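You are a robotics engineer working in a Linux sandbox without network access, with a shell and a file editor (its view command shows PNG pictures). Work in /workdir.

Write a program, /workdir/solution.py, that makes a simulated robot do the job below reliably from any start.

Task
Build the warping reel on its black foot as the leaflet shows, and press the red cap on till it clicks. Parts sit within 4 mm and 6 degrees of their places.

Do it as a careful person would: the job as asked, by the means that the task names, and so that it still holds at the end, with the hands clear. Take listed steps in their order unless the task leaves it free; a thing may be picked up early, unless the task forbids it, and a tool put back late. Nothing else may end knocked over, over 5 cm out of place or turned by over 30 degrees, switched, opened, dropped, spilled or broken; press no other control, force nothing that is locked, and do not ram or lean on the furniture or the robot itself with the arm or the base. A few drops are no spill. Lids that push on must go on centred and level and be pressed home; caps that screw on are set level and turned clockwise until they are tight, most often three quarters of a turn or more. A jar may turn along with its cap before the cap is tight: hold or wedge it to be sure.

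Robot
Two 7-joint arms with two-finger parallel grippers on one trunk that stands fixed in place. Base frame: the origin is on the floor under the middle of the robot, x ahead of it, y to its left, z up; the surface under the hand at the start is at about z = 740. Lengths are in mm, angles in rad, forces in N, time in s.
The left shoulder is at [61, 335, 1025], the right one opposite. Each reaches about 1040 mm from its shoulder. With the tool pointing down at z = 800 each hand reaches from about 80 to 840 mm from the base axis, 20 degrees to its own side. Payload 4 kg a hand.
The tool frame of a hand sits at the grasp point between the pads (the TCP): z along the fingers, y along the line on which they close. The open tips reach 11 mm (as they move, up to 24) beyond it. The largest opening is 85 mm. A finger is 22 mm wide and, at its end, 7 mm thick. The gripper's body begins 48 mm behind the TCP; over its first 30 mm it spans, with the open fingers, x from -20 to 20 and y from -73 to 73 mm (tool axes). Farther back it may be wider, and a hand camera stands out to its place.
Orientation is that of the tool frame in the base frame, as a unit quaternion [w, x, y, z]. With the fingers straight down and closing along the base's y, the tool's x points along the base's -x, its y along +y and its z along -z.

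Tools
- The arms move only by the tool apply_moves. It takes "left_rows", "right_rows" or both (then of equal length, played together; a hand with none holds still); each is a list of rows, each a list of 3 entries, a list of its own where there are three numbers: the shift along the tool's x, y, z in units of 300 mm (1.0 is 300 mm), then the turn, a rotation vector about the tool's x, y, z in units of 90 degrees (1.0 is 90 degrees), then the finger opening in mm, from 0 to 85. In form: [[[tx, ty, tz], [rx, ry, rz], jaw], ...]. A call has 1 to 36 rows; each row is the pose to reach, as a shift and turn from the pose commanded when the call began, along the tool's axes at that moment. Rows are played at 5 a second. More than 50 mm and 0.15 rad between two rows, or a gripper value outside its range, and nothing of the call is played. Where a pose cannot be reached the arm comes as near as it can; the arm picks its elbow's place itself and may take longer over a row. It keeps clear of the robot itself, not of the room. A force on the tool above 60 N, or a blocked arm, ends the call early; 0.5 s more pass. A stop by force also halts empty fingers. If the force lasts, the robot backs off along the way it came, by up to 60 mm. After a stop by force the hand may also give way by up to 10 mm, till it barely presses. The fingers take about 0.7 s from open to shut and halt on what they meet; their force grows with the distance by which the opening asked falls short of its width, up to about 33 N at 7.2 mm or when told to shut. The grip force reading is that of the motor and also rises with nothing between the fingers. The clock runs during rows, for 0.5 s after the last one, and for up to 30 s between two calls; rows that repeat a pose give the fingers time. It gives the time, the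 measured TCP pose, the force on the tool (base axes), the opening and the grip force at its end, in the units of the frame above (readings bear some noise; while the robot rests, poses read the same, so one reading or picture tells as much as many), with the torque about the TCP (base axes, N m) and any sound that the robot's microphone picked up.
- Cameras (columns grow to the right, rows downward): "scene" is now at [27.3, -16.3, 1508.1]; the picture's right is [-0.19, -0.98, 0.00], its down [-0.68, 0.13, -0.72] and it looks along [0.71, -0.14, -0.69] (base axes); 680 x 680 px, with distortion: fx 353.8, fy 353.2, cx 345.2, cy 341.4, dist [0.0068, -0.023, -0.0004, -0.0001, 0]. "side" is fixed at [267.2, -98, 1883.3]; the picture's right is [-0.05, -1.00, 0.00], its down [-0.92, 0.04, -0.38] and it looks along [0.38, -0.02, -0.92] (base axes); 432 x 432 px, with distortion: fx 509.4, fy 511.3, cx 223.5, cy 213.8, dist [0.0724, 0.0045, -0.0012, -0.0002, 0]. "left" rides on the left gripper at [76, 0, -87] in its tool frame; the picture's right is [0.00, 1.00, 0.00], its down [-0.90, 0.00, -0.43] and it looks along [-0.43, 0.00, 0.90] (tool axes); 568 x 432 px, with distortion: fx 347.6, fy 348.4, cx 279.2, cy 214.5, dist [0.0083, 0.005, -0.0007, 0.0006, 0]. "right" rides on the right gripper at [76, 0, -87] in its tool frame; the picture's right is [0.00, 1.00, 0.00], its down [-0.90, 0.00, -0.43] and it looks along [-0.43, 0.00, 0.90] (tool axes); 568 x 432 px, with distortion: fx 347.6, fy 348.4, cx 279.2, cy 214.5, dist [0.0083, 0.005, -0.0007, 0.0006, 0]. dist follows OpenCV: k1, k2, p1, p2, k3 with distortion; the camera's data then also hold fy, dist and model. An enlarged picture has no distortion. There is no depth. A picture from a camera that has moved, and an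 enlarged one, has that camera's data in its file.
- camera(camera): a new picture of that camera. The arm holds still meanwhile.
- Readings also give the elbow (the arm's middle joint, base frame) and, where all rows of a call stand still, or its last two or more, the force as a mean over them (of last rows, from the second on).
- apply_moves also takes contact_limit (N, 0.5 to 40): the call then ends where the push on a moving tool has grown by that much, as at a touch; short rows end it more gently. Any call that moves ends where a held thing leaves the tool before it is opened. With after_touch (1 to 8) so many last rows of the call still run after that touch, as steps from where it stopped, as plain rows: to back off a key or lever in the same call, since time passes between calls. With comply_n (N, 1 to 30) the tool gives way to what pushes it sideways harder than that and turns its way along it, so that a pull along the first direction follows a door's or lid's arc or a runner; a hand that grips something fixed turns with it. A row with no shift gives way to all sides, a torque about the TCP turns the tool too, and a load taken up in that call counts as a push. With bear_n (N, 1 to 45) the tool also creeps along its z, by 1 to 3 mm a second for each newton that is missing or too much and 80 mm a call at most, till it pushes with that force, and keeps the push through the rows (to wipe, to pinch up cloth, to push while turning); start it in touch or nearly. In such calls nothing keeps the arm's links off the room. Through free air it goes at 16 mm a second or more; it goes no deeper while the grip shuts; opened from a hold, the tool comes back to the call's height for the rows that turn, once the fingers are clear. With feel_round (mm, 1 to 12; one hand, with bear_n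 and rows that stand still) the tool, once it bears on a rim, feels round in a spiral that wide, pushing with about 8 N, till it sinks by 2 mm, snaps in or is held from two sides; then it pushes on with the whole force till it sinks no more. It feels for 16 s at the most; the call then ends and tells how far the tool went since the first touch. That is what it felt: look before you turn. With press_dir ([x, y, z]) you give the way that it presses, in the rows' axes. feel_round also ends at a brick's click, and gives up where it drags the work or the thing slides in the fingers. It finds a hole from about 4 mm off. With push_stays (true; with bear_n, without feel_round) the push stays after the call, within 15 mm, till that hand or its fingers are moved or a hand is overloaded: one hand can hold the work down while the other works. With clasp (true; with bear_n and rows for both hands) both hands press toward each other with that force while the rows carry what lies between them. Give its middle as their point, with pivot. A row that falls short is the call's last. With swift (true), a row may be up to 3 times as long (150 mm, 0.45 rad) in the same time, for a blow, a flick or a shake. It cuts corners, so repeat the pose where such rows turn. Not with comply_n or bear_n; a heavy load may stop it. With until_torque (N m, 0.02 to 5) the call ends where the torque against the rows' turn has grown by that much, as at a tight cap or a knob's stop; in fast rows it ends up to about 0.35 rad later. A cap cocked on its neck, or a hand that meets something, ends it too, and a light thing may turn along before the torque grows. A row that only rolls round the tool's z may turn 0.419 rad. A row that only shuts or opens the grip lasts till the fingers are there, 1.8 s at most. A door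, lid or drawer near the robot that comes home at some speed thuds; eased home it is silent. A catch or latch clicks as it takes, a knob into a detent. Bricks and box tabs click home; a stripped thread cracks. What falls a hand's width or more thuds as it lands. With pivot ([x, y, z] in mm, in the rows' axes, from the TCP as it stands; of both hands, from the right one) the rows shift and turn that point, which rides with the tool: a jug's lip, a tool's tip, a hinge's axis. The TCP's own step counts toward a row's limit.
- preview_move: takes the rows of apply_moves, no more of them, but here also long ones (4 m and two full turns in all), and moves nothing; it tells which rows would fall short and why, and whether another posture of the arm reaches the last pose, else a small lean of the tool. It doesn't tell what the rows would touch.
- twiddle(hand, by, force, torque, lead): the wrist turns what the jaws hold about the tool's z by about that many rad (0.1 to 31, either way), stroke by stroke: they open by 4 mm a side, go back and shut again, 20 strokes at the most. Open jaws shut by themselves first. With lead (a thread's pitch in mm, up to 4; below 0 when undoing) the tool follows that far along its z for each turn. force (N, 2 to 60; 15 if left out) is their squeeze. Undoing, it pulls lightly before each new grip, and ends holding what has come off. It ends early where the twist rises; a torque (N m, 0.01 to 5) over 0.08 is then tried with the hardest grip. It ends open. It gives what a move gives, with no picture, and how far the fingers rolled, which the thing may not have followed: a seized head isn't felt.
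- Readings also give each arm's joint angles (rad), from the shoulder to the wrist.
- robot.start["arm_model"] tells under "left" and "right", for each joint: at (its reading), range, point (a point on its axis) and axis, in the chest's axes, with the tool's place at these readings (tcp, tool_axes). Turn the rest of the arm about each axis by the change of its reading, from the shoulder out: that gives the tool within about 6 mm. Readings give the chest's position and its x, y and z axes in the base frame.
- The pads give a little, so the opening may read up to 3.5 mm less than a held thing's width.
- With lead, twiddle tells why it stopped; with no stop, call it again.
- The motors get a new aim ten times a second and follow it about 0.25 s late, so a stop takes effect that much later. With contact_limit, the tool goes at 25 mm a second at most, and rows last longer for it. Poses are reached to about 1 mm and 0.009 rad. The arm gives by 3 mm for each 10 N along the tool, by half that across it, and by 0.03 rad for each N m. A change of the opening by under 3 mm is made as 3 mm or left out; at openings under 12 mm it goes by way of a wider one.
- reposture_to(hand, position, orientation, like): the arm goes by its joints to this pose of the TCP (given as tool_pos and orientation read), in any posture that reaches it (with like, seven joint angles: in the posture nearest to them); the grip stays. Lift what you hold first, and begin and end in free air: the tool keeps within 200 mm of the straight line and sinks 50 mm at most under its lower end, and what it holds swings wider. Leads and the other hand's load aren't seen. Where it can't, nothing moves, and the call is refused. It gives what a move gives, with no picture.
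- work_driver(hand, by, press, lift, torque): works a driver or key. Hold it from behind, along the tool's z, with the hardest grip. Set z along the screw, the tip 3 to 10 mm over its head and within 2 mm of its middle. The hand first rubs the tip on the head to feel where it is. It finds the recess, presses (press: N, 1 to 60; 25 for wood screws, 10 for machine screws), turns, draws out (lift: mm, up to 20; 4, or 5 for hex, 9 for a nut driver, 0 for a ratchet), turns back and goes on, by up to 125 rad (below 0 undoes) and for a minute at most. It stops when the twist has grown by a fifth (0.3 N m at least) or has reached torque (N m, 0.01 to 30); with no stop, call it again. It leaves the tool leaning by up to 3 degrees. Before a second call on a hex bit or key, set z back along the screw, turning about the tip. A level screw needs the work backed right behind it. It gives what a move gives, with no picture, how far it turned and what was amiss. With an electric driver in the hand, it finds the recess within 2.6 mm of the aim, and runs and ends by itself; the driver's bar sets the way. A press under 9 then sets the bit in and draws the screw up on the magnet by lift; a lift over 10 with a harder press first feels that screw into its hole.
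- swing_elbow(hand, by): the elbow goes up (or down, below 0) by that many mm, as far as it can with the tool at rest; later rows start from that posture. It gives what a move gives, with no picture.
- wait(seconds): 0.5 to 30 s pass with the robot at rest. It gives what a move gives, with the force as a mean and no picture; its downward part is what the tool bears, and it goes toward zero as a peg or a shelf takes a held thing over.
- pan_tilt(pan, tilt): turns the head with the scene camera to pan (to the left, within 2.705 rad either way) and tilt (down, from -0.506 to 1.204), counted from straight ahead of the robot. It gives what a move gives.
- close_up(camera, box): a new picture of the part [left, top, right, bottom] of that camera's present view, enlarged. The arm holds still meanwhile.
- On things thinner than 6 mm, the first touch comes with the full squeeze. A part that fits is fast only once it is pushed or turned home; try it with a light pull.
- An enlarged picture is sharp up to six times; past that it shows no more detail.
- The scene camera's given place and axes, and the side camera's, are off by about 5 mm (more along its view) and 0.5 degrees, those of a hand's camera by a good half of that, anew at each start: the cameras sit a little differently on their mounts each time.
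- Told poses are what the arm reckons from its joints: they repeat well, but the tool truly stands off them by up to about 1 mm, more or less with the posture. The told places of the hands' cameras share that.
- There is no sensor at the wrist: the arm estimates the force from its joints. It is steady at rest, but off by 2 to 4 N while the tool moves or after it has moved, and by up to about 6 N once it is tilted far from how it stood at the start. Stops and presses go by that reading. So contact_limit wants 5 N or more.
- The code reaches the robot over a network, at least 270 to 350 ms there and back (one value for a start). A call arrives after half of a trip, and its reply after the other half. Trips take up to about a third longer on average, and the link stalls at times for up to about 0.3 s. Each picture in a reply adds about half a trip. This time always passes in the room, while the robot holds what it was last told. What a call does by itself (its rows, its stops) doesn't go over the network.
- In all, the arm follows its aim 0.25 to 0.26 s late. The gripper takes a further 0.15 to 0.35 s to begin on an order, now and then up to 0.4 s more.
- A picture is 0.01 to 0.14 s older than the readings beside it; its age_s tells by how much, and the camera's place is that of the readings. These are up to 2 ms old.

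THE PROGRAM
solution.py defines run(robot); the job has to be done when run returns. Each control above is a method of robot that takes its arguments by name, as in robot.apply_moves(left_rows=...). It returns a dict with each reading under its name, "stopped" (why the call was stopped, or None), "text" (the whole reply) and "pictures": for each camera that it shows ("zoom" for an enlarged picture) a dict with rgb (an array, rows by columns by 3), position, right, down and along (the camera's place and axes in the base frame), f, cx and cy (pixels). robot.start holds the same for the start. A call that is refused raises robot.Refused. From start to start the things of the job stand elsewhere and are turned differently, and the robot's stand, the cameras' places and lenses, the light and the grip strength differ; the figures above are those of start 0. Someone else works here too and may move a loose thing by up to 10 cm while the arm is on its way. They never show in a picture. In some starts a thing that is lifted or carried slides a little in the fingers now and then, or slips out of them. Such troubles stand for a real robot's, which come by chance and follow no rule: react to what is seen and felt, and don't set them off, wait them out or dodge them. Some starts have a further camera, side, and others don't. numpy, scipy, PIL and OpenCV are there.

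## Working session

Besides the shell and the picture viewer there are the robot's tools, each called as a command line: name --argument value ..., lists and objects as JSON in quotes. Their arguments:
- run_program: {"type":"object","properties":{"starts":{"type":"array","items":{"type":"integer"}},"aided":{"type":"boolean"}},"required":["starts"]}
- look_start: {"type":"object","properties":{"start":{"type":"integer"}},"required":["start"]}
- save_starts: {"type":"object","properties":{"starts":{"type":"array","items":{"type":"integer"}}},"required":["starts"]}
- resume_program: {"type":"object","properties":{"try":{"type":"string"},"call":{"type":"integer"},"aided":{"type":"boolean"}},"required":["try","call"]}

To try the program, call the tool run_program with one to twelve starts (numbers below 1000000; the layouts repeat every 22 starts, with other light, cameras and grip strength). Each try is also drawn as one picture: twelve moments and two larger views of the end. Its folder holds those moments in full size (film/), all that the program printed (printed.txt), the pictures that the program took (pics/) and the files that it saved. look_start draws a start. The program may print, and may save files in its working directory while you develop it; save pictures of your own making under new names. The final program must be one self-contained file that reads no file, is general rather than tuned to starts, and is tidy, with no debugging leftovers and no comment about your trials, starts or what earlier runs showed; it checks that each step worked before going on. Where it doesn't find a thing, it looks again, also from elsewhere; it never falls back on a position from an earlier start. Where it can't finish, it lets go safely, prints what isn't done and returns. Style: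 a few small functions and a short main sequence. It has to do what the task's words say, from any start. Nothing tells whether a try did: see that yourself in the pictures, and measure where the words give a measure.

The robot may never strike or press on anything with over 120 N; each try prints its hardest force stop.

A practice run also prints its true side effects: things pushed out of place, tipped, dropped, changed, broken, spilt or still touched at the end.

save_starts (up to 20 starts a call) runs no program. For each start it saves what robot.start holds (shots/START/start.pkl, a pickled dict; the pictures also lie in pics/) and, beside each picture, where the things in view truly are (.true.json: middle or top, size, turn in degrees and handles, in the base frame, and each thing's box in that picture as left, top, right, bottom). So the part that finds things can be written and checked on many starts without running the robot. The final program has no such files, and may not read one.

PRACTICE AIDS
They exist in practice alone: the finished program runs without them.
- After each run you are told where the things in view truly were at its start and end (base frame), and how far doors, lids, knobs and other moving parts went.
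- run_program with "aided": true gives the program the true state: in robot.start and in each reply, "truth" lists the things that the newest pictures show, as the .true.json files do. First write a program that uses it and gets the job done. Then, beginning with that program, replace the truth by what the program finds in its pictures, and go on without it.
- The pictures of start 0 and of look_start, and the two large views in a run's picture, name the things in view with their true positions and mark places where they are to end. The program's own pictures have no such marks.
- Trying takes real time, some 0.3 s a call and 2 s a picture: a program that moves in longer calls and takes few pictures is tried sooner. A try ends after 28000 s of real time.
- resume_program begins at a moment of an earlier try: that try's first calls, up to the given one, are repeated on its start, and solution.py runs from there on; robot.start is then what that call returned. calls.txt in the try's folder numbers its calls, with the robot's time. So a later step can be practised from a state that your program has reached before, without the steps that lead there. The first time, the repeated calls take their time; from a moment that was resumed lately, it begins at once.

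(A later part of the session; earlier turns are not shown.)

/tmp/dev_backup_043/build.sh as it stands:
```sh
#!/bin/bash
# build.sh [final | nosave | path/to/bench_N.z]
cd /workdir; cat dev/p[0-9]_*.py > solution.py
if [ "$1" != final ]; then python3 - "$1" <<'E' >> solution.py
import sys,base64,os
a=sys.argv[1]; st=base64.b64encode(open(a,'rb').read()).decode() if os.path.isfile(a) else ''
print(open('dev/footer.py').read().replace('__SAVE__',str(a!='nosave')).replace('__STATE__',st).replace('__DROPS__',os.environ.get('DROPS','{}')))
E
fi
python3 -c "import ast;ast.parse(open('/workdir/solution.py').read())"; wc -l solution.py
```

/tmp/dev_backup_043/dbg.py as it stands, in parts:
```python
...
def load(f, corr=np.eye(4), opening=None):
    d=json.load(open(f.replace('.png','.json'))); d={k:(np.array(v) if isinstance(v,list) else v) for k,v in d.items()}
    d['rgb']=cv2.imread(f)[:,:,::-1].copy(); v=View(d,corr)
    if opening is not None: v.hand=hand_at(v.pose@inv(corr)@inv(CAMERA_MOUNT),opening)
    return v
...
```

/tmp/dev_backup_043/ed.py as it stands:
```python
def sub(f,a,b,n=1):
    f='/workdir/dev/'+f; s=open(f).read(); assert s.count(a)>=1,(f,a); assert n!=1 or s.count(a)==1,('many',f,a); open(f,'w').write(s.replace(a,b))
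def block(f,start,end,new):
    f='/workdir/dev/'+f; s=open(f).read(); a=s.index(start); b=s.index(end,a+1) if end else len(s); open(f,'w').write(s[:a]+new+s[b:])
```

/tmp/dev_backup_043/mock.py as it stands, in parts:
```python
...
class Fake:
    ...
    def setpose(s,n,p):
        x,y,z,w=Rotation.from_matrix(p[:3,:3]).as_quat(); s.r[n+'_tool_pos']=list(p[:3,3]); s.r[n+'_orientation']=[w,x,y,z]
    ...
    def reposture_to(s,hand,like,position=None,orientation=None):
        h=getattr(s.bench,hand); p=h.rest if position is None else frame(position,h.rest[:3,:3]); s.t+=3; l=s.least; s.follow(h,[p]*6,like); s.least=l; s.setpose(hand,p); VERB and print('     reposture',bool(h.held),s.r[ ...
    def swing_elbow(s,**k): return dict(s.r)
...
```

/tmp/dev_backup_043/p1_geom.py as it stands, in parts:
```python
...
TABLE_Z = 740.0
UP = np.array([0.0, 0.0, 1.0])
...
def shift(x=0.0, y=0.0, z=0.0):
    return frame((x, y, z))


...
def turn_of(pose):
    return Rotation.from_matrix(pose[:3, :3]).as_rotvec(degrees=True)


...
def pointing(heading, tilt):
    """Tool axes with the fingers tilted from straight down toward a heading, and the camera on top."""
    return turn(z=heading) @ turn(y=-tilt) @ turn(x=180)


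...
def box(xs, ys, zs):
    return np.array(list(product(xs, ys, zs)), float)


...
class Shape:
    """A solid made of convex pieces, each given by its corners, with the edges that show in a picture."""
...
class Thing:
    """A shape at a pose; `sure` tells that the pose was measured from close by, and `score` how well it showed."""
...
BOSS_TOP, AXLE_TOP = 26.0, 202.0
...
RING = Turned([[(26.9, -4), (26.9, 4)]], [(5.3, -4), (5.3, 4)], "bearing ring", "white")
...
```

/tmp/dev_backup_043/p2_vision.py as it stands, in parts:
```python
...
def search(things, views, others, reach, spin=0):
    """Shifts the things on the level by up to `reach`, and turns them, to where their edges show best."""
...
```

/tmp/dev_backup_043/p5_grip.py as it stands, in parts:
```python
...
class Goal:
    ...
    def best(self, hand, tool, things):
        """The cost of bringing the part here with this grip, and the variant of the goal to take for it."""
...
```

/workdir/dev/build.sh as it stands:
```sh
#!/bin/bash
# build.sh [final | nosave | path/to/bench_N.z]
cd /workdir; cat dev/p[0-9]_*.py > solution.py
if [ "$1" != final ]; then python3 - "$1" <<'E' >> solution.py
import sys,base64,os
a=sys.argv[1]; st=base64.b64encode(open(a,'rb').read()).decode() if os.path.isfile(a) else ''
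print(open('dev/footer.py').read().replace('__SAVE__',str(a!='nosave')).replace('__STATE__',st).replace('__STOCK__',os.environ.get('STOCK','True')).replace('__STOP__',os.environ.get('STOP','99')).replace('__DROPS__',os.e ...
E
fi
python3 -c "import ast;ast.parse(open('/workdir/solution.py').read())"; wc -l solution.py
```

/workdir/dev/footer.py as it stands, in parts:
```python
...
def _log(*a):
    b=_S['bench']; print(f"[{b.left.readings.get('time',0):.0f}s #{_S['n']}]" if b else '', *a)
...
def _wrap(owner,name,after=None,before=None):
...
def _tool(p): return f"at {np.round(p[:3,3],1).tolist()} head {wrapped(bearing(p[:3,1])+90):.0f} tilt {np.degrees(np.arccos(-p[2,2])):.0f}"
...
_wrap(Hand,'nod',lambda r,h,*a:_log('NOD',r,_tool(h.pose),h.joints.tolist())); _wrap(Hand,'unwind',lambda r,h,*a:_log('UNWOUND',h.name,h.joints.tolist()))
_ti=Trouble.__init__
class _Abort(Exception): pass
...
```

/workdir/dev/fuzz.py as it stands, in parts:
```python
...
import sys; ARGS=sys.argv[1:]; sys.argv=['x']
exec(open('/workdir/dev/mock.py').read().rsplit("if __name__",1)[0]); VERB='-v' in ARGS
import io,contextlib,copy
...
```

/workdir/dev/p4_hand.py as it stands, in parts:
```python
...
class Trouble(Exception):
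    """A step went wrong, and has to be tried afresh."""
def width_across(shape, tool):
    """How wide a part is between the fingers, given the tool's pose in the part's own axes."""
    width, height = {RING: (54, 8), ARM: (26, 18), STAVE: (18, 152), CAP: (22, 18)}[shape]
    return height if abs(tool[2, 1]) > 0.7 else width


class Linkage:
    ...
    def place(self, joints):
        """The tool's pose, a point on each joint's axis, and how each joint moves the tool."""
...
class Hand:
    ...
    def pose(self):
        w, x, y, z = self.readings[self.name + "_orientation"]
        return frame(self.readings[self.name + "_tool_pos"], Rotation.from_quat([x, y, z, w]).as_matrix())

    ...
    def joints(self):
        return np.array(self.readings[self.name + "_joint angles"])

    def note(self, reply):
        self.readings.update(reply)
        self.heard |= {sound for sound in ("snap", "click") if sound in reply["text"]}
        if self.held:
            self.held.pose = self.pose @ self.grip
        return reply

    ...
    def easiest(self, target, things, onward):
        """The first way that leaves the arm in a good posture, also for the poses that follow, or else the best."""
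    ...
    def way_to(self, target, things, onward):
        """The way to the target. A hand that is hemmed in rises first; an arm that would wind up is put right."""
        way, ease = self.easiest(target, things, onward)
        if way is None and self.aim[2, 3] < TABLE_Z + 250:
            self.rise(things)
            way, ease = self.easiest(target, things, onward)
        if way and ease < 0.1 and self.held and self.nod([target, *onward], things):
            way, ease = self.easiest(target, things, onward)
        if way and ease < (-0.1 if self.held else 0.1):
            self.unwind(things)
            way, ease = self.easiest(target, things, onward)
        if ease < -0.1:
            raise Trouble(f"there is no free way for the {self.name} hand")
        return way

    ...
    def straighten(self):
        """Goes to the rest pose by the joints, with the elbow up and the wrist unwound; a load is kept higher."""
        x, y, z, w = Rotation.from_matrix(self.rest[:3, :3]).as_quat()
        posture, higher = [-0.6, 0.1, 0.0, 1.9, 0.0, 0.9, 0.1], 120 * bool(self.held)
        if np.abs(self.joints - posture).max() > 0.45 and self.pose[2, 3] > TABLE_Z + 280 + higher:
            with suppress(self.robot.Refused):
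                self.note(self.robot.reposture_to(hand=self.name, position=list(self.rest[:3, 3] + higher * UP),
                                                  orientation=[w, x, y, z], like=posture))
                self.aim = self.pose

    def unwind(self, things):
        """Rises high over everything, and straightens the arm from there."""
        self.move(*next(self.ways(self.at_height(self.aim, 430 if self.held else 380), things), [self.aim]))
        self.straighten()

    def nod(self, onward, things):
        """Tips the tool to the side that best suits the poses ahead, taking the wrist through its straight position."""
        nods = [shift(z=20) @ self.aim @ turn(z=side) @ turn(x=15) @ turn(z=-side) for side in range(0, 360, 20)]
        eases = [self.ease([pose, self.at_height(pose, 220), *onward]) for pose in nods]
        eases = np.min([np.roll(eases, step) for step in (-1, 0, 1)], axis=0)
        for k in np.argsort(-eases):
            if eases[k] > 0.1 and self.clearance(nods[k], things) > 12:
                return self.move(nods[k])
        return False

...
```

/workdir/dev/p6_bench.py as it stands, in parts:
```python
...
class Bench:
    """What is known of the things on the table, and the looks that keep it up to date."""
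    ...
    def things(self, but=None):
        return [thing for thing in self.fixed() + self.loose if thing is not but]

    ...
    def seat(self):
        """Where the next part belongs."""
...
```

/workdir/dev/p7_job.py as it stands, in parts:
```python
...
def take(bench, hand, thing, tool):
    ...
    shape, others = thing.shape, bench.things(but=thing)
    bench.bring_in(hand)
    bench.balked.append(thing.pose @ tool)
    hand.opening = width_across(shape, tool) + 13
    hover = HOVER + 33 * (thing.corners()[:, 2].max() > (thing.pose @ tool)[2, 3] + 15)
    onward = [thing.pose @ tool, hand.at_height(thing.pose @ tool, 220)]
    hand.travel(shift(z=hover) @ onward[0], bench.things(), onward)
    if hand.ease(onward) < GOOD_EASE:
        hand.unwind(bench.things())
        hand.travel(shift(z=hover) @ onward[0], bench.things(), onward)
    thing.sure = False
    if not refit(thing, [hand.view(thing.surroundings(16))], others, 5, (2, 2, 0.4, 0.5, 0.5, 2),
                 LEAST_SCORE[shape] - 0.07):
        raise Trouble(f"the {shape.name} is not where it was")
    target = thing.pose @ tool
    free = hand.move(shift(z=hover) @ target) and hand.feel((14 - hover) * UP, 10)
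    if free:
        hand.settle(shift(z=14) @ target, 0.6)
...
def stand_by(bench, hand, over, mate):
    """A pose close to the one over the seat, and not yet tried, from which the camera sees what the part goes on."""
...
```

```bash
cd /workdir; python3 - <<'E'
import pickle,numpy as np
st=pickle.load(open('shots/12/start.pkl','rb'))
m=st['arm_model']['left']
for k in m: print(k,np.round(m[k],3).tolist())
print(st['arm_model']['right']['range'])
E
sed -n 1,80p dev/p1_geom.py
```

```text
at [0.144, 0.348, -0.53, 1.326, 0.174, 1.514, 2.482]
range [[-3.054, 3.054], [-2.199, 2.199], [-3.054, 3.054], [0.035, 2.531], [-3.054, 3.054], [-2.042, 2.042], [-3.054, 3.054]]
point [[60.0, 330.0, -128.4], [60.8, 335.3, 0.0], [132.6, 331.4, 197.8], [199.8, 316.1, 396.7], [360.7, 184.0, 385.8], [444.3, 119.2, 379.8], [444.2, 119.1, 212.3]]
axis [[0.0, 0.0, -1.0], [0.143, 0.99, 0.0], [0.337, -0.049, 0.94], [0.594, 0.786, -0.172], [0.79, -0.61, -0.057], [0.611, 0.792, 0.0], [0.0, 0.0, -1.0]]
"""Builds the warping reel: ring, lower cross, four staves, upper cross, cap.

Every part is found by its colour and measured by fitting its edges to pictures of a hand camera.
Just before it goes on, the held part and its seat are measured in the same picture.
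Lengths are in mm, angles in degrees; a pose is a 4 x 4 matrix in the base frame.
"""
from contextlib import suppress
from functools import cached_property, lru_cache, partial
from itertools import accumulate, chain, islice, product

import cv2
import numpy as np
from numpy.linalg import inv, norm
from scipy.optimize import least_squares
from scipy.spatial import ConvexHull, KDTree
from scipy.spatial.transform import Rotation

TABLE_Z = 740.0
UP = np.array([0.0, 0.0, 1.0])


# ---------------------------------------------------------------- poses

def frame(at=(0, 0, 0), axes=np.eye(3)):
    pose = np.eye(4)
    pose[:3, :3], pose[:3, 3] = axes, at
    return pose


def shift(x=0.0, y=0.0, z=0.0):
    return frame((x, y, z))


def turn(x=0.0, y=0.0, z=0.0, about=(0, 0, 0)):
    """The turn by a rotation vector about a point."""
    axes = Rotation.from_rotvec([x, y, z], degrees=True).as_matrix()
    return frame(about - axes @ about, axes)


def turn_of(pose):
    return Rotation.from_matrix(pose[:3, :3]).as_rotvec(degrees=True)


def carry(pose, points):
    return np.asarray(points, float) @ pose[:3, :3].T + pose[:3, 3]


def unit(vectors):
    return vectors / np.maximum(norm(vectors, axis=-1, keepdims=True), 1e-9)


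def bearing(vector):
    return np.degrees(np.arctan2(vector[1], vector[0]))


def angle_between(a, b):
    return np.degrees(np.arccos(np.clip(unit(a) @ unit(b), -1, 1)))


def wrapped(angle, period=360.0):
    return (angle + period / 2) % period - period / 2


def between(start, end, share):
    """The pose that lies this share of the straight way from one pose to another."""
    axes = start[:3, :3] @ turn(*(share * turn_of(inv(start) @ end)))[:3, :3]
    return frame(start[:3, 3] + share * (end[:3, 3] - start[:3, 3]), axes)


def span(start, end):
    """How far apart two poses are, with each degree of turn counted as 3 mm."""
    way = inv(start) @ end
    return norm(way[:3, 3]) + 3 * norm(turn_of(way))


def heading_of(tool):
    """The side of the tool that the camera is on."""
    return bearing(tool[:3, 1]) + 90

Traceback (most recent call last):
  File "<stdin>", line 4, in <module>
numpy._core._exceptions._UFuncOutputCastingError: Cannot cast ufunc 'multiply' output from dtype('float64') to dtype('bool') with casting rule 'same_kind'
```

```bash
cd /workdir; grep -n -B2 -A2 "swing_elbow" runs/011_start1/calls.txt runs/012_start12/calls.txt | head -60; grep -n -i -A8 "swing_elbow" runs/012_start12/solution.py | head -60; grep -n -i "elbow" runs/01[12]*/printed.txt | head -20 | cut -c1-300; cat runs/035_start234/printed.txt | tail -30 | cut -c1-250
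```

```text
runs/011_start1/calls.txt-42-42 159.8 s camera
runs/011_start1/calls.txt-43-43 165.3 s apply_moves
runs/011_start1/calls.txt:44:44 169.8 s swing_elbow
runs/011_start1/calls.txt-45-45 170.1 s camera
runs/011_start1/calls.txt-46-46 175.0 s apply_moves
--
runs/012_start12/calls.txt-19-19 71.9 s apply_moves
runs/012_start12/calls.txt-20-20 75.4 s apply_moves
runs/012_start12/calls.txt:21:21 76.5 s swing_elbow
runs/012_start12/calls.txt-22-22 80.0 s apply_moves
928:                self.note(self.robot.swing_elbow(hand=self.name, by=200))
929-
930-    def straighten(self):
931-        """Goes to the rest pose by the joints, with the elbow up and the wrist unwound."""
932-        x, y, z, w = Rotation.from_matrix(self.rest[:3, :3]).as_quat()
933-        posture = [-0.6, 0.1, 0.0, 1.9, 0.0, 0.9, 0.1]
934-        if np.abs(np.array(self.readings[self.name + "_joint angles"]) - posture).max() > 0.45:
935-            with suppress(self.robot.Refused):
936-                self.note(self.robot.reposture_to(hand=self.name, position=list(self.rest[:3, 3]),
--
1606:    h.note(h.robot.swing_elbow(hand='left',by=300)); print(h.readings['left_joint angles'],h.readings['left_elbow'],h.readings['time'])
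1607-    go(h.rest); h.straighten()
1608-    pickle.dump((log,{k:v for k,v in robot.start.items() if k not in ('pictures','truth')}),open('log.pkl','wb'))
runs/012_start12/printed.txt:16:left_elbow: [434.9, 506.9, 951.8]
runs/012_start12/printed.txt:34:left_elbow: [120.1, -80.0, 1101.1]
[ 659.4  160.7 1148.1] [1.155, 0.646, 1.494, 1.323, 2.37, -1.117, -2.934] 26.1
[356s #120]    REFUSED reposture_to it found no way there; nothing moved
raised REFUSED [ 400.          560.         1208.72037046]
[356s #120]    REFUSED reposture_to it found no way there; nothing moved
rest+170 REFUSED [ 400.  560. 1200.]
[356s #120]    REFUSED reposture_to it found no way there; nothing moved
rest+80 REFUSED [ 400.  560. 1110.]
[356s #120]    REFUSED reposture_to it found no way there; nothing moved
rest REFUSED [ 400.  560. 1030.]
[356s #120]    REFUSED reposture_to it found no way there; nothing moved
same REFUSED [ 658.8         162.5        1148.04313863]
same any OK [ 658.  162. 1148.] [1.159, 0.654, 1.515, 1.328, 2.353, -1.124, -2.918] 26.1 2.8000000000000114
[359s #121]    CPU travel 4.7
[359s #121]    travel left [-0.71, -0.85, -0.71, -0.88, -0.71, -0.88, -0.71, -0.77, -0.8, -0.71, -0.73, -0.76, -0.87, -0.72, -0.77, -0.8, -0.72, -0.74] now 0.14 [1.159, 0.654, 1.515, 1.328, 2.353, -1.124, -2.918]
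[359s #121] END wall 24 cpu 5
```

```bash
cd /workdir; cat runs/012_start12/printed.txt | cut -c1-200 | tail -32; sed -n 920,929p runs/012_start12/solution.py; sed -n 1590,1610p runs/012_start12/solution.py | cut -c1-250; grep -n "no free way\|NOD" runs/04[2-5]*/printed.txt | cut -c1-220 | head -40
```

```text
left_ft_force: [-2.1, -0.4, 0.2]
left_moment: [0.0, -0.2, 0.35]
left_gripper_width: 85.0
left_grasp_force: 0.0
left_joint angles: [-0.401, 1.754, -2.524, 1.824, -1.573, -1.662, 3.06]
left_elbow: [434.9, 506.9, 951.8]
left hand out of reach, approached as far as the arm can: row 8 (row 8: joint 7 at its end (1 is at the shoulder); short by 17.0 mm and 0.105 rad)
right_tool_pos: [567.3, -384.9, 996.2]
r
True [ 400.  560. 1030.] 30 15 [-1.475, 1.038, -2.056, 1.831, -1.998, -1.703, 2.086] [78.9, 689.0, 1242.9] 35.4
True [ 550.  250. 1000.] 0 10 [-0.007, 0.386, -0.267, 1.564, 0.164, 1.042, -0.305] [217.2, 337.0, 1415.0] 49.1
True [550. 250. 950.] 0 35 [0.267, 0.258, 0.024, 2.124, 0.686, 0.218, -0.881] [165.0, 307.2, 1431.9] 51.0
True [550. 250. 950.] 0 58 [1.183, 0.632, 1.213, 2.512, 0.398, -0.728, -0.833] [164.0, 99.1, 1361.0] 53.5
True [ 600.   50. 1000.] -60 35 [0.77, 0.55, 0.777, 1.604, 2.063, -0.991, -1.669] [225.2, 180.0, 1381.0] 57.3
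False [ 560.  -40. 1000.] 20 35 [1.463, 1.375, 2.091, 1.52, 1.721, -1.482, -3.063] [120.1, -80.0, 1101.1] 61.2
time: 61.2
left_tool_pos: [569.0, -21.5, 997.7]
left_orientation: [-0.014, 0.953, 0.035, 0.301]
left_ft_force: [-2.5, -0.2, 2.4]
left_moment: [-0.03, -0.21, 0.14]
left_gripper_width: 85.0
left_grasp_force: 0.0
left_joint angles: [1.463, 1.375, 2.091, 1.52, 1.721, -1.482, -3.063]
left_elbow: [120.1, -80.0, 1101.1]
left hand out of reach, approached as far as the arm can: row 12 (row 12: joint 7 at its end (1 is at the shoulder); short by 5.0 mm and 0.07 rad)
right_tool_pos: [567.3, -384.7, 996.2]
True [550. 250. 950.] 0 35 [1.157, 1.223, 2.012, 2.152, 1.56, -1.445, -2.035] [233.0, -28.1, 1162.1] 64.1
True [550. 250. 950.] -50 55 [0.515, 0.88, 1.358, 2.176, 1.433, -1.77, -0.709] [351.0, 177.0, 1288.1] 67.2
True [550. 250. 950.] 40 55 [1.4, 0.75, 1.08, 2.065, 0.71, 0.401, -1.902] [117.9, 44.9, 1329.0] 71.9
True [ 550.  250. 1000.] 0 10 [0.185, 0.363, 0.009, 1.578, 0.033, 1.028, -0.19] [207.9, 307.9, 1417.9] 75.4
[0.185, 0.363, 0.009, 1.578, 0.033, 1.026, -0.19] [207.9, 307.9, 1417.9] 76.5
True [ 400.  560. 1030.] 30 15 [-0.326, 0.093, 0.323, 1.857, -0.079, 0.942, 0.155] [96.8, 349.1, 1444.0] 80.0
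                        return leave[1:] + via + arrive[::-1]
        raise Trouble(f"there is no free way for the {self.name} hand")

    def travel(self, target, things, pause=0):
        if not self.move(*self.route(target, things), step=32 if self.held else 48, pause=pause):
            raise Trouble(f"the {self.name} hand was held up on its way")
        if self.readings[self.name + "_elbow"][2] < self.shoulder[2] + 60:
            with suppress(self.robot.Refused):
                self.note(self.robot.swing_elbow(hand=self.name, by=200))

        def __getattr__(s,n):
            def g(**k):
                r=getattr(robot,n)(**k); log.append((n,k,{a:b for a,b in r.items() if a not in('pictures','truth')})); return r
            return g
    b=Bench(R()); h=b.left
    h.move(frame(h.rest[:3,3],h.aim[:3,:3])); h.straighten()
    def go(p,pre=False):
        if pre:
            way=inv(h.aim)@p
            r=robot.preview_move(left_rows=[[list(way[:3,3]/300),list(turn_of(way)/90),85.0]]); print({a:b for a,b in r.items() if a!='pictures'})
        ok=h.move(p); print(ok,np.round(p[:3,3]),round(heading_of(p)),round(tilt_of(p)),h.readings['left_joint angles'],h.readings['left_elbow'],h.readings['time'])
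        if not ok: print(h.readings['text'][:500])
    P=lambda x,y,z,hd,t:shift(x,y,z)@pointing(hd,t)
    go(P(500,200,1030,-20,30),True); go(P(480,100,1020,-30,50)); go(P(520,-100,1020,10,58)); go(P(500,0,1050,-40,28)); go(P(550,150,1000,-85,58),True); go(h.rest)
    h.straighten()
    for p in (P(550,250,1000,0,10),P(550,250,950,0,35),P(550,250,950,0,58),P(600,50,1000,-60,35),P(560,-40,1000,20,35),P(550,250,950,0,35),P(550,250,950,-50,55),P(550,250,950,40,55),P(550,250,1000,0,10)): go(p)
    h.note(h.robot.swing_elbow(hand='left',by=300)); print(h.readings['left_joint angles'],h.readings['left_elbow'],h.readings['time'])
    go(h.rest); h.straighten()
    pickle.dump((log,{k:v for k,v in robot.start.items() if k not in ('pictures','truth')}),open('log.pkl','wb'))
runs/042_start20/printed.txt:3:there is no free way for the right hand
runs/042_start20/printed.txt:4:there is no free way for the right hand
runs/042_start20/printed.txt:5:there is no free way for the right hand
runs/042_start20/printed.txt:6:there is no free way for the right hand
runs/042_start20/printed.txt:7:there is no free way for the right hand
runs/042_start20/printed.txt:8:there is no free way for the right hand
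runs/042_start20/printed.txt:9:there is no free way for the right hand
runs/042_start20/printed.txt:10:there is no free way for the right hand
runs/042_start20/printed.txt:11:there is no free way for the right hand
runs/043_start285/printed.txt:48:[152s #41] NOD False at [533.6, -307.8, 813.3] head 51 tilt 55 [1.892, -1.251, 2.094, 2.176, -0.056, 0.04, 1.67]
runs/043_start285/printed.txt:49:[152s #41] TROUBLE there is no free way for the right hand
runs/043_start285/printed.txt:52:there is no free way for the right hand
runs/043_start285/printed.txt:53:[152s #41] NOD False at [533.6, -307.8, 813.3] head 51 tilt 55 [1.892, -1.251, 2.094, 2.176, -0.056, 0.04, 1.67]
runs/043_start285/printed.txt:54:[152s #41] TROUBLE there is no free way for the right hand
runs/043_start285/printed.txt:57:there is no free way for the right hand
runs/043_start285/printed.txt:58:[152s #41] NOD False at [533.6, -307.8, 813.3] head 51 tilt 55 [1.892, -1.251, 2.094, 2.176, -0.056, 0.04, 1.67]
runs/043_start285/printed.txt:59:[152s #41] TROUBLE there is no free way for the right hand
runs/043_start285/printed.txt:62:there is no free way for the right hand
runs/043_start286/printed.txt:200:[631s #273] NOD True at [655.5, 269.7, 838.5] head 9 tilt 42 [0.852, 0.843, 0.791, 1.944, 0.916, -0.058, -1.443]
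runs/045_start12/printed.txt:127:[326s #105] NOD False at [553.8, 211.3, 818.6] head 2 tilt 28 [1.121, 0.944, 1.227, 2.129, 1.492, -0.677, -2.047]
runs/045_start12/printed.txt:128:[326s #105] TROUBLE there is no free way for the left hand
runs/045_start12/printed.txt:131:there is no free way for the left hand
runs/045_start12/printed.txt:132:[326s #105] NOD False at [553.8, 211.3, 818.6] head 2 tilt 28 [1.121, 0.944, 1.227, 2.129, 1.492, -0.677, -2.047]
runs/045_start12/printed.txt:133:[326s #105] TROUBLE there is no free way for the left hand
runs/045_start12/printed.txt:136:there is no free way for the left hand
runs/045_start12/printed.txt:137:[326s #105] NOD False at [553.8, 211.3, 818.6] head 2 tilt 28 [1.121, 0.944, 1.227, 2.129, 1.492, -0.677, -2.047]
runs/045_start12/printed.txt:138:[326s #105] TROUBLE there is no free way for the left hand
runs/045_start12/printed.txt:141:there is no free way for the left hand
runs/045_start12/printed.txt:144:[326s #105] NOD False at [553.8, 211.3, 818.6] head 2 tilt 28 [1.121, 0.944, 1.227, 2.129, 1.492, -0.677, -2.047]
runs/045_start12/printed.txt:145:[326s #105] TROUBLE there is no free way for the left hand
runs/045_start12/printed.txt:148:there is no free way for the left hand
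runs/045_start12/printed.txt:149:[326s #105] NOD False at [553.8, 211.3, 818.6] head 2 tilt 28 [1.121, 0.944, 1.227, 2.129, 1.492, -0.677, -2.047]
runs/045_start12/printed.txt:150:[326s #105] TROUBLE there is no free way for the left hand
runs/045_start12/printed.txt:153:there is no free way for the left hand
runs/045_start12/printed.txt:156:[326s #105] NOD False at [553.8, 211.3, 818.6] head 2 tilt 28 [1.121, 0.944, 1.227, 2.129, 1.492, -0.677, -2.047]
runs/045_start12/printed.txt:157:[326s #105] TROUBLE there is no free way for the left hand
```

```bash
cd /workdir; ls runs/043_start285/*.z runs/043_start285/st_0[0-5]*; sed -n 30,75p runs/043_start285/printed.txt | cut -c1-220; cat dev/dbg.py | head -70; cat runs/042_start20/printed.txt; tail -5 runs/042_start20/calls.txt
```

```text
runs/043_start285/bench_127.z
runs/043_start285/bench_150.z
runs/043_start285/bench_177.z
runs/043_start285/bench_202.z
runs/043_start285/bench_218.z
runs/043_start285/bench_242.z
runs/043_start285/bench_289.z
runs/043_start285/bench_30.z
runs/043_start285/bench_319.z
runs/043_start285/bench_360.z
runs/043_start285/bench_463.z
runs/043_start285/bench_91.z
runs/043_start285/st_007_scan_ARM.pkl
runs/043_start285/st_007_scan_CAP.pkl
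runs/043_start285/st_007_scan_RING.pkl
runs/043_start285/st_007_scan_STAVE.pkl
runs/043_start285/st_029_scan_ARM.pkl
runs/043_start285/st_029_scan_CAP.pkl
runs/043_start285/st_029_scan_RING.pkl
runs/043_start285/st_029_scan_STAVE.pkl
runs/043_start285/st_034_scan_RING.pkl
runs/043_start285/st_036_take.pkl
runs/043_start285/st_043_held.pkl
runs/043_start285/st_055_scan_ARM.pkl
runs/043_start285/st_055_scan_CAP.pkl
runs/043_start285/st_055_scan_RING.pkl
runs/043_start285/st_055_scan_STAVE.pkl
runs/043_start285/st_059_scan_RING.pkl
[117s #29]    CPU find_rack 1.6
[117s #29] scan 1 bearing ring 
[117s #29]       bearing ring [525.8, -305.9, 751.0] yaw -0.0 lean [0.0, 0.0] False 0.86
[117s #29] scan 1 cap 
[117s #29] scan 1 stave 
[117s #29]       stave [583.7, -403.4, 823.8] yaw -18.2 lean [0.2, 0.3] False 0.67
[117s #29]       stave [602.0, -346.8, 823.8] yaw -18.2 lean [0.1, 0.1] False 0.64
[117s #29]       stave [638.4, -421.6, 823.6] yaw -18.2 lean [0.0, 0.7] False 0.63
[117s #29]       stave [656.9, -364.9, 823.6] yaw -18.2 lean [-0.2, 0.6] False 0.63
[117s #29]       rack [582.9, -373.0, 740.0] yaw -18.2 lean [0.0, -0.0] False 0.8
[124s #30] SAVED 0 built
[130s #34]    fit inspect rack [596.6, -367.5, 740.0] yaw -17.9 lean [0.0, -0.0] True 0.89
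[130s #34] scan 2 bearing ring sure
[130s #34]       bearing ring [538.9, -301.4, 750.8] yaw 0.0 lean [-0.4, -0.0] True 0.88
[130s #34] TAKE bearing ring [538.9, -301.4, 750.8] yaw 0.0 lean [-0.4, -0.0] at [533.8, -307.7, 767.9] head 51 tilt 55
[142s #35]    travel right [0.05, 0.02, 0.02] 11 0.42 now 0.71 [1.899, -1.255, 2.103, 2.175, -0.075, 0.033, 1.698]
[142s #36]    fit take bearing ring [538.8, -301.7, 751.1] yaw 0.0 lean [-0.3, -0.2] True 0.95
[152s #41] took right 54.0 at [533.6, -307.8, 813.3] head 51 tilt 55 [1.892, -1.251, 2.094, 2.176, -0.056, 0.04, 1.67]
[152s #41] NOD False at [533.6, -307.8, 813.3] head 51 tilt 55 [1.892, -1.251, 2.094, 2.176, -0.056, 0.04, 1.67]
[152s #41] TROUBLE there is no free way for the right hand
[152s #41]    CPU travel 7.3
[152s #41]    travel right [0.68, -1.09, -0.34] 55 0.68 now 0.71 [1.892, -1.251, 2.094, 2.176, -0.056, 0.04, 1.67]
there is no free way for the right hand
[152s #41] NOD False at [533.6, -307.8, 813.3] head 51 tilt 55 [1.892, -1.251, 2.094, 2.176, -0.056, 0.04, 1.67]
[152s #41] TROUBLE there is no free way for the right hand
[152s #41]    CPU travel 8.7
[152s #41]    travel right [-0.46, -1.83, -0.51] 54 -0.25 now 0.71 [1.892, -1.251, 2.094, 2.176, -0.056, 0.04, 1.67]
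there is no free way for the right hand
[152s #41] NOD False at [533.6, -307.8, 813.3] head 51 tilt 55 [1.892, -1.251, 2.094, 2.176, -0.056, 0.04, 1.67]
[152s #41] TROUBLE there is no free way for the right hand
[152s #41]    CPU travel 6.6
[152s #41]    travel right [-0.82, -0.24, -1.3] 54 -0.24 now 0.71 [1.892, -1.251, 2.094, 2.176, -0.056, 0.04, 1.67]
there is no free way for the right hand
[177s #42]    travel right [0.68, 0.68] 2 0.68 now 0.73 [2.086, -1.292, 2.164, 2.149, -0.009, 0.227, 1.819]
[177s #43] held bearing ring [469.0, -198.9, 768.8] yaw 23.8 lean [0.4, -0.9] moved [-1.4  0.9 -0.1] [ 0.8  0.3 -0. ] 0.93
[185s #50]    stopped: stopped in row 18 (right hand): the force on the tool changed by as much as was asked; the commanded pose now 
[190s #50]    held at [ 470.8 -200.   745.2] [-2.1, 0.9, -0.8]
[205s #55]    fit follow_foot foot [585.2, -70.9, 740.0] yaw 0.0 lean [0.0, 0.0] True 0.7
[205s #55] scan 1 cross arm 
[205s #55]       cross arm [609.4, 161.7, 755.0] yaw -6.7 lean [-0.0, -0.0] DOWN False 0.85
[205s #55]       cross arm [621.9, 271.9, 755.0] yaw -6.8 lean [-0.0, 0.0] DOWN False 0.84
[205s #55]       cross arm [603.0, 106.7, 755.0] yaw -6.6 lean [0.0, 0.0] False 0.78
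[205s #55]       cross arm [615.7, 216.6, 755.0] yaw -6.7 lean [0.0, -0.0] False 0.77
[205s #55]    CPU scan 2.8
[205s #55]    CPU find_rack 1.6
[205s #55]    seated? bearing ring [581.5, -71.1, 767.5] yaw 0.0 lean [-0.0, 0.7] 0.68 0.0
# dev helpers: exec'd on top of the solution's namespace
import json, glob
def load(f, corr=np.eye(4), opening=None):
    d=json.load(open(f.replace('.png','.json'))); d={k:(np.array(v) if isinstance(v,list) else v) for k,v in d.items()}
    d['rgb']=cv2.imread(f)[:,:,::-1].copy(); v=View(d,corr)
    if opening is not None: v.hand=hand_at(v.pose@inv(corr)@inv(CAMERA_MOUNT),opening)
    return v
def overlay(view, things, others=(), k=1):
    im=np.clip(view.rgb,0,255).astype(np.uint8)[:,:,::-1].copy()
    if k!=1: im=cv2.resize(im,None,fx=k,fy=k,interpolation=cv2.INTER_CUBIC)
    if things:
        P,_=visible_edges(things,view,others)
        for u,v in view.pixels(P):
            cv2.circle(im,(int(round(((u+.5)*k-.5)*16)),int(round(((v+.5)*k-.5)*16))),12,(255,255,0),-1,cv2.LINE_AA,4)
    return im
def classes(view):
    im=np.zeros(view.rgb.shape,np.uint8)
    for n,c in dict(green=(0,90,0),grey=(80,80,80),tan=(110,170,200),orange=(0,120,255),red=(0,0,255),white=(255,255,255)).items(): im[view.colours[n]>0]=c
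    return im
def sheet(ims,cols=3,w=568,out='/tmp/m.png'):
    ims=[cv2.resize(i,(w,int(i.shape[0]*w/i.shape[1])),interpolation=cv2.INTER_AREA) for i in ims]; h=max(i.shape[0] for i in ims)
    W=np.zeros((h*((len(ims)+cols-1)//cols),w*cols,3),np.uint8)
    for k,i in enumerate(ims): W[(k//cols)*h:(k//cols)*h+i.shape[0],(k%cols)*w:(k%cols+1)*w]=i
    cv2.imwrite(out,W)
def desc(t): return f"{t.shape.name} at {np.round(t.at,2)} yaw {bearing(t.pose[:3,0]):.2f} axis {np.round(np.degrees(np.arcsin(np.clip(t.pose[:2,2],-1,1))),1)}{'' if t.pose[2,2]>0 else ' DOWN'}"
np.set_printoptions(precision=2,suppress=True,linewidth=170)
import pickle, os
def state(f):
    """load a st_*.pkl: returns dict with Things and Views"""
    d=pickle.load(open(f,'rb')); G=globals()
    def T(t):
        if not t: return None
        x=Thing(G[t[0]],t[1].copy()); x.sure=len(t)>2 and t[2]; return x
    views=[]
    js=sorted(glob.glob(os.path.dirname(f)+'/pics/*.json'))
    for call,corr,hand in d['views']:
        best=None
        for j in js:
            m=json.load(open(j)); e=np.abs(np.array(list(m['position'])+[m['f'],m['cx'],m['cy']])-call).sum()
            e=e+1e-6*abs(int(os.path.basename(j)[:3])-1.15*int(os.path.basename(f)[3:6]))
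            if best is None or e<best[0]: best=(e,j)
        v=load(best[1].replace('.json','.png'),corr); v.file=best[1]
        if hand: v.hand=hand_at(hand[0],hand[1])
        if d['table'] is not None: v.keep_to(d['table'])
        views.append(v)
    d['views']=views
    for k in ('foot','leaflet','rack','thing'): d[k]=T(d.get(k))
    for k in ('built','loose'): d[k]=[T(t) for t in d[k]]
    d['held']={n:T(h[1]) for n,h in d['hands'].items()}
    d['fixed']=[t for t in [d['foot'],d['leaflet'],d['rack']]+d['built'] if t]
    return d
the cap slipped out of the fingers
there is no cap that can be taken
there is no free way for the right hand
there is no free way for the right hand
there is no free way for the right hand
there is no free way for the right hand
there is no free way for the right hand
there is no free way for the right hand
there is no free way for the right hand
there is no free way for the right hand
there is no free way for the right hand
Not done: cap
305 796.6 s apply_moves
306 799.7 s apply_moves
307 808.0 s apply_moves
308 809.0 s apply_moves
309 814.8 s reposture_to
```

```bash
cd /workdir; cat > /tmp/sw.py <<'E'
import sys; sys.argv=['x']; __name__='m'
exec(open('/workdir/dev/mock.py').read())
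import zlib
def climb(L,q,by=400):
    q=np.array(q,float); tool=L.place(q)[0]; z0=L.place(q)[1][3,2]
    for _ in range(300):
        _,pts,J=L.place(q); n=np.linalg.svd(J.T)[2][-1]
        n*=np.sign(L.place(q+0.01*n)[1][3,2]-pts[3,2]); q2=q+0.02*n
        for _ in range(2):
            t,p2,J=L.place(q2); miss=np.r_[(tool-t)[:3,3]/300,np.radians(turn_of(tool@inv(t)))]; q2+=J@np.linalg.solve(J.T@J+0.001*np.eye(6),miss)
        if p2[3,2]<=pts[3,2]+0.02 or p2[3,2]>z0+by or (q2<L.ends[:,0]).any() or (q2>L.ends[:,1]).any(): break
        q=q2
    return q,L.place(q)[1][3]
def from_bench(f):
    D=pickle.loads(zlib.decompress(open(f,'rb').read())); r=Fake(D['start']); b=Bench(r); r.bench=b
    def T(t):
        if not t: return None
        x=Thing(globals()[t[0]],t[1]); x.sure=True; return x
    b.table=D['table']; b.foot,b.leaflet,b.rack=T(D['foot']),T(D['leaflet']),T(D['rack']); b.built=[T(t) for t in D['built']]; b.loose=[T(t) for t in D['loose']]
    b.board=Thing(Shape([box((-1,1),(-1,1),(0,6))]),shift(0,0,740))
    for h in b.hands: r.setpose(h.name,h.rest); r.reposture_to(h.name,[-0.6,0.1,0,1.9,0,0.9,0.1]); h.readings.update(r.r); h.aim=h.rest
    return r,b
def hold(r,b,name,q,pose,thing):
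    h=getattr(b,name); r.setpose(name,pose); r.r[name+'_joint angles']=q; r.w=r.r[name+'_gripper_width']=width_across(thing.shape,inv(thing.pose)@pose); h.readings.update(r.r); h.aim=pose; h.opening=0
    b.loose.remove(thing); thing.pose=shift(z=45)@thing.pose; h.held=thing; h.grip=inv(pose)@thing.pose; return h
def case(k):
    if k==0:
        r,b=from_bench('runs/045_start12/bench_97.z'); t=min(b.loose,key=lambda t:norm(t.at-(606,212,755)))
        return r,b,hold(r,b,'left',[1.121, 0.944, 1.227, 2.129, 1.492, -0.677, -2.047],shift(553.8,211.3,818.6)@pointing(2,28),t)
    r,b=from_bench('runs/043_start285/bench_30.z'); t=next(t for t in b.loose if t.shape is RING); t.pose=shift(538.8,-301.7,751.1)
    return r,b,hold(r,b,'right',[1.892, -1.251, 2.094, 2.176, -0.056, 0.04, 1.67],shift(533.6,-307.8,813.3)@pointing(51,55),t)
if len(sys.orig_argv)==2 and sys.orig_argv[1].endswith('sw.py'):
  for k in (0,1):
    r,b,h=case(k); goal=b.seat(); seat=goal.best(h,inv(h.grip),b.things())[1]; over=shift(z=goal.rise)@seat@inv(h.grip); mate=b.foot.at+(AXLE_TOP-6)*UP
    tg=stand_by(b,h,over,mate); on=[over,seat@inv(h.grip)]
    print('elbow',h.linkage.place(h.joints)[1][3],'ease',h.easiest(tg,b.things(),on)[1])
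    q,e=climb(h.linkage,h.joints); r.r[h.name+'_joint angles']=q.tolist(); h.readings.update(r.r)
    print(q,e,'ease',h.easiest(tg,b.things(),on)[1]); print('nod',h.nod([tg,*on],b.things()),h.joints,h.easiest(tg,b.things(),on)[1])
E
time python3 /tmp/sw.py
```

```text
     reposture False [-0.611, 0.091, 0.005, 1.854, -0.03, 0.936, 0.107]
     reposture False [-0.612, 0.09, 0.006, 1.854, -0.031, 0.937, 0.108]
elbow [ 218.34   24.23 1266.67] ease -0.45699087517284687
[ 0.6   0.61  0.35  2.11  1.26 -0.01 -1.64] [ 261.83  198.19 1369.51] ease 1.057076114392368
nod True [ 0.81  0.63  0.39  2.06  1.16  0.32 -1.73] 1.2419542968634179
     reposture False [-0.611, 0.091, 0.005, 1.854, -0.03, 0.936, 0.107]
     reposture False [-0.612, 0.09, 0.006, 1.855, -0.031, 0.936, 0.108]
elbow [ 199.95 -702.63 1162.37] ease -0.34431232632701025
[ 2.49 -0.86  3.05  2.16 -1.57  0.89  2.99] [ 325.37 -507.54 1299.7 ] ease -0.6498072323356672
nod False [ 2.49 -0.86  3.05  2.16 -1.57  0.89  2.99] -0.6498072323356672
real	0m12.136s
user	0m12.190s
sys	0m0.064s
```

```bash
cd /workdir; python3 - <<'E'
import glob,re,numpy as np
Q=[]
for f in sorted(glob.glob('runs/0[34]*/printed.txt')):
    for l in open(f):
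        m=re.search(r'took (\w+) .* (\[[^\[]*\])$',l.strip())
        if m: Q.append((f,m.group(1),eval(m.group(2))))
A=np.array([q[2] for q in Q]); print(len(A))
print('j2<0',(A[:,1]<0).sum(),'j6<0',(A[:,5]<0).sum(),'j6<-.3',(A[:,5]<-.3).sum(),'|j3|>1',(abs(A[:,2])>1).sum())
for q in Q:
    if q[2][1]<0 or q[2][5]<-0.25 or abs(q[2][2])>1.3: print(q[0][5:-12],q[1],q[2])
E
```

```text
368
j2<0 2 j6<0 132 j6<-.3 36 |j3|>1 13
031_start227 left [0.031, 0.623, -0.066, 2.166, 0.36, -0.258, -0.14]
031_start227 left [0.319, 0.653, 0.407, 2.147, 0.775, -0.333, -0.826]
031_start231 right [1.1, 1.051, 0.466, 2.208, -0.894, -0.826, -0.38]
031_start231 right [0.593, 0.962, -0.506, 2.121, -1.393, -1.337, 0.22]
031_start244 right [0.906, 1.038, 0.813, 2.053, -0.862, -0.271, -0.344]
031_start252 left [1.045, 0.799, 0.895, 2.168, 1.004, -0.415, -1.489]
031_start253 right [1.089, 1.044, 0.459, 2.224, -0.871, -0.846, -0.389]
031_start253 left [-0.792, 1.353, -1.391, 1.836, 1.0, 0.836, 0.756]
031_start26 right [1.134, 1.131, 0.632, 2.105, -1.059, -0.653, -0.361]
031_start26 right [0.026, 0.771, -0.115, 2.389, -0.276, -0.897, 0.099]
036_start234 left [-0.175, 0.709, 0.093, 1.941, 2.26, -0.892, -0.604]
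039_start264 right [-0.969, 1.063, -0.75, 2.068, 0.838, -0.353, 0.391]
039_start264 right [-0.597, 0.707, -0.429, 2.234, -0.117, -0.403, 0.499]
039_start266 right [-0.983, 1.107, -0.82, 2.03, 0.74, -0.288, 0.494]
039_start267 right [-0.543, 0.955, -0.503, 2.061, 0.792, -0.539, 0.19]
039_start268 right [0.958, 1.066, 0.461, 2.203, -0.803, -0.892, -0.363]
039_start268 right [-0.066, 0.78, -0.209, 2.388, -0.29, -0.904, 0.18]
039_start270 right [-1.098, 1.042, -0.771, 2.119, 0.604, -0.356, 0.546]
039_start271 left [0.319, 0.66, 0.407, 2.145, 0.761, -0.351, -0.81]
039_start272 right [0.885, 0.909, 0.489, 2.173, -0.653, -0.62, -0.295]
039_start272 left [0.01, 0.628, 0.096, 2.143, 0.225, -0.253, -0.195]
039_start273 left [0.337, 0.648, 0.396, 2.145, 0.698, -0.305, -0.787]
043_start20 right [1.025, 0.927, 0.559, 2.175, -0.763, -0.553, -0.29]
043_start20 left [0.67, 0.737, 0.703, 2.121, 0.948, -0.377, -1.278]
043_start284 right [0.96, 0.915, 0.489, 2.206, -0.679, -0.651, -0.305]
043_start284 left [0.634, 0.723, 0.651, 2.114, 0.92, -0.351, -1.227]
043_start285 right [1.892, -1.251, 2.094, 2.176, -0.056, 0.04, 1.67]
043_start285 right [-1.658, -1.073, -2.274, 2.107, -2.429, -0.333, 0.806]
043_start286 right [0.855, 1.004, 0.71, 2.086, -0.99, -0.374, -0.222]
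043_start286 right [0.705, 0.969, 0.651, 2.117, -0.553, -0.497, -0.445]
043_start286 right [-0.586, 0.71, -0.44, 2.243, -0.197, -0.433, 0.532]
043_start287 right [0.314, 0.784, -0.075, 2.1, -1.703, -0.887, 0.234]
044_start12 left [1.131, 0.806, 0.909, 2.15, 1.091, -0.309, -1.751]
044_start287 right [0.452, 0.705, -0.091, 2.054, -0.501, -0.295, 0.405]
044_start287 left [0.934, 0.754, 0.902, 2.293, 0.843, -0.422, -1.342]
044_start3 right [0.843, 0.929, 0.546, 2.128, -0.579, -0.564, -0.328]
044_start8 right [0.84, 0.901, 0.454, 2.206, -0.559, -0.691, -0.304]
044_start8 left [0.648, 0.71, 0.588, 2.096, 0.796, -0.255, -1.136]
044_start8 left [0.431, 0.675, 0.482, 2.133, 0.703, -0.3, -0.888]
044_start8 left [0.182, 0.653, 0.354, 2.138, 0.735, -0.328, -0.756]
045_start12 left [1.108, 0.796, 0.881, 2.154, 1.037, -0.304, -1.686]
045_start12 left [1.121, 0.944, 1.227, 2.129, 1.492, -0.677, -2.047]
045_start13 left [0.552, 0.675, 0.59, 2.189, 0.635, -0.291, -1.016]
045_start3 right [0.972, 0.977, 0.707, 2.073, -0.616, -0.386, -0.426]
045_start7 left [0.026, 0.623, -0.051, 2.169, 0.485, -0.274, -0.265]
045_start7 left [0.471, 0.695, 0.606, 2.154, 0.925, -0.415, -1.025]
047_start12 left [1.115, 0.941, 1.222, 2.129, 1.485, -0.677, -2.035]
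```

```bash
cd /workdir; cat > /tmp/e2.py <<'E'
exec(open('dev/ed.py').read())
sub('p4_hand.py','''        if way and ease < 0.1 and self.held and self.nod([target, *onward], things):
            way, ease = self.easiest(target, things, onward)
        if way and ease < (-0.1 if self.held else 0.1):
            self.unwind(things)
            way, ease = self.easiest(target, things, onward)
''','''        with_load = self.raise_elbow, partial(self.nod, [target, *onward], things)
        for remedy in with_load if self.held else (partial(self.unwind, things), self.raise_elbow):
            if way and ease < 0.1:
                remedy()
                way, ease = self.easiest(target, things, onward)
''')
sub('p4_hand.py','''wrist unwound; a load is kept higher."""''','''wrist unwound."""''')
sub('p4_hand.py','''        posture, higher = [-0.6, 0.1, 0.0, 1.9, 0.0, 0.9, 0.1], 120 * bool(self.held)
        if np.abs(self.joints - posture).max() > 0.45 and self.pose[2, 3] > TABLE_Z + 280 + higher:''','''        posture = [-0.6, 0.1, 0.0, 1.9, 0.0, 0.9, 0.1]
        if np.abs(self.joints - posture).max() > 0.45 and self.pose[2, 3] > TABLE_Z + 280:''')
sub('p4_hand.py','list(self.rest[:3, 3] + higher * UP)','list(self.rest[:3, 3])')
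sub('p4_hand.py','430 if self.held else 380','380')
sub('p4_hand.py','''    def nod(self, onward, things):''','''    def raise_elbow(self):
        """Swings the elbow up with the tool at rest, unless the shoulder is bent backward and would wind up by it."""
        if self.joints[1] > 0:
            with suppress(self.robot.Refused):
                self.note(self.robot.swing_elbow(hand=self.name, by=200))

    def nod(self, onward, things):''')
sub('p7_job.py','''        hand.unwind(bench.things())
        raise Trouble(f"there is no place to put''','''        hand.raise_elbow()
        raise Trouble(f"there is no place to put''')
sub('footer.py',"_ti=Trouble.__init__","_wrap(Hand,'raise_elbow',lambda r,h:_log('ELBOW',h.name,_tool(h.pose),_tool(h.aim),h.joints.tolist(),h.readings[h.name+'_elbow']))\n_ti=Trouble.__init__")
E
python3 /tmp/e2.py; STOCK=False STOP=3 dev/build.sh runs/045_start12/bench_97.z
```

```text
2166 solution.py
```

resume_program --try "045_start12" --call 97

```text
start 12: the program ran to its end; ended at 382 s after 25 calls; force stops 0; side effects: none; picture: runs/048_start12/film.png
truly, at the start (base frame, mm): reel foot middle [545.0, -25.0, 841.0], turned 126.0 degrees; cross arm middle [608.0, 156.0, 755.0], turned 1.0 degrees; cross arm middle [607.0, 212.0, 755.0], turned 1.0 degrees; cross arm middle [606.0, 268.0, 755.0], turned 1.0 degrees; cross arm middle [604.0, 324.0, 755.0], turned 1.0 degrees; reel stave middle [603.0, -282.0, 824.0], turned -88.0 degrees; reel stave middle [605.0, -342.0, 824.0], turned -88.0 degrees; reel stave middle [661.0, -279.0, 824.0], turned -88.0 degrees; reel stave middle [663.0, -339.0, 824.0], turned -88.0 degrees; white bearing ring middle [642.0, -400.0, 748.0], turned -129.0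 degrees; red end cap middle [635.0, -214.0, 751.0], turned 163.0 degrees; stave rack middle [594.0, -312.0, 752.0], turned -88.0 degrees; arm board middle [606.0, 240.0, 743.0], turned -89.0 degrees; warping reel leaflet middle [855.0, -129.0, 873.0], turned -92.0 degrees
truly, at the end (base frame, mm): reel foot middle [545.0, -25.0, 841.0], turned 126.0 degrees; cross arm middle [545.0, -25.0, 783.0], turned -80.0 degrees; cross arm middle [545.0, -26.0, 783.0], turned 10.0 degrees; cross arm middle [606.0, 268.0, 755.0], turned 1.0 degrees; cross arm middle [604.0, 324.0, 755.0], turned 1.0 degrees; reel stave middle [603.0, -282.0, 824.0], turned -88.0 degrees; reel stave middle [605.0, -342.0, 824.0], turned -88.0 degrees; reel stave middle [661.0, -279.0, 824.0], turned -88.0 degrees; reel stave middle [663.0, -339.0, 824.0], turned -88.0 degrees; white bearing ring middle [545.0, -26.0, 770.0], turned 163.0 degrees; red end cap middle [635.0, -214.0, 751.0], turned 163.0 degrees; stave rack middle [594.0, -312.0, 752.0], turned -88.0 degrees; arm board middle [606.0, 240.0, 743.0], turned -89.0 degrees; warping reel leaflet middle [855.0, -129.0, 873.0], turned -92.0 degrees
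[308s #97] TAKE cross arm [606.8, 212.8, 755.0] yaw 1.4 lean [0.1, 0.9] DOWN at [554.4, 211.3, 773.4] head 1 tilt 28
[315s #99]    fit take cross arm [606.6, 212.8, 754.9] yaw 1.3 lean [0.1, 0.9] DOWN True 0.92
[326s #105] took left 25.9 at [553.8, 211.5, 818.7] head 1 tilt 28 [1.117, 0.941, 1.225, 2.126, 1.497, -0.681, -2.042]
[331s #106] ELBOW left at [553.8, 211.6, 818.3] head 1 tilt 28 at [553.9, 211.6, 818.1] head 1 tilt 28 [0.534, 0.595, 0.262, 2.108, 1.581, 0.035, -1.937] [266.9, 213.8, 1372.0]
[336s #107] NOD True at [553.9, 211.9, 839.1] head 8 tilt 40 [0.635, 0.614, 0.127, 2.142, 1.717, 0.457, -2.244]
[344s #108]    CPU travel 6.5
[344s #108]    travel left [0.43, -0.44, -0.46] 48 1.08 now 1.58 [0.838, 0.565, -0.187, 1.419, 0.637, 1.044, -1.443]
[344s #110] held cross arm [550.1, -53.6, 962.2] yaw 9.2 lean [-1.6, -0.3] DOWN moved [ 0.3  0.3 -3.7] [-0.4  1.5 -0.4] 0.9
[344s #110]    fit follow_foot foot [544.7, -24.2, 740.0] yaw 0.0 lean [-0.0, 0.0] True 0.79
[344s #110]    fit measure_seat x [544.6, -24.3, 740.0] yaw -0.0 lean [-0.0, -0.0] True 0.75
[344s #110] seat [544.6 -24.3 783. ] at [498.3, -62.6, 984.8] head 9 tilt 28 [0.838, 0.565, -0.187, 1.419, 0.637, 1.044, -1.443]
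[347s #111] over: off [ -0.   -0.  175.9]
[367s #116]    PRESS {'contact_limit': 16} [492.2 -33.9 817.9] [492.1 -33.6 817.2] [-2.0, 1.8, 1.7] None
[374s #117]    PRESS {'contact_limit': 16} [492.2 -33.9 810. ] [492. -34. 810.] [0.1, 0.1, 2.4] None
[376s #118] lowered: True off [ 0.6 -0.3  0.2] [-1.8, 0.7, 6.6]
[380s #121]    seated? cross arm [543.8, -24.8, 785.4] yaw 9.6 lean [0.8, 0.5] DOWN 0.78 1.0
[382s #122] SAVED 3 built
[382s #122] END wall 170 cpu 8
```

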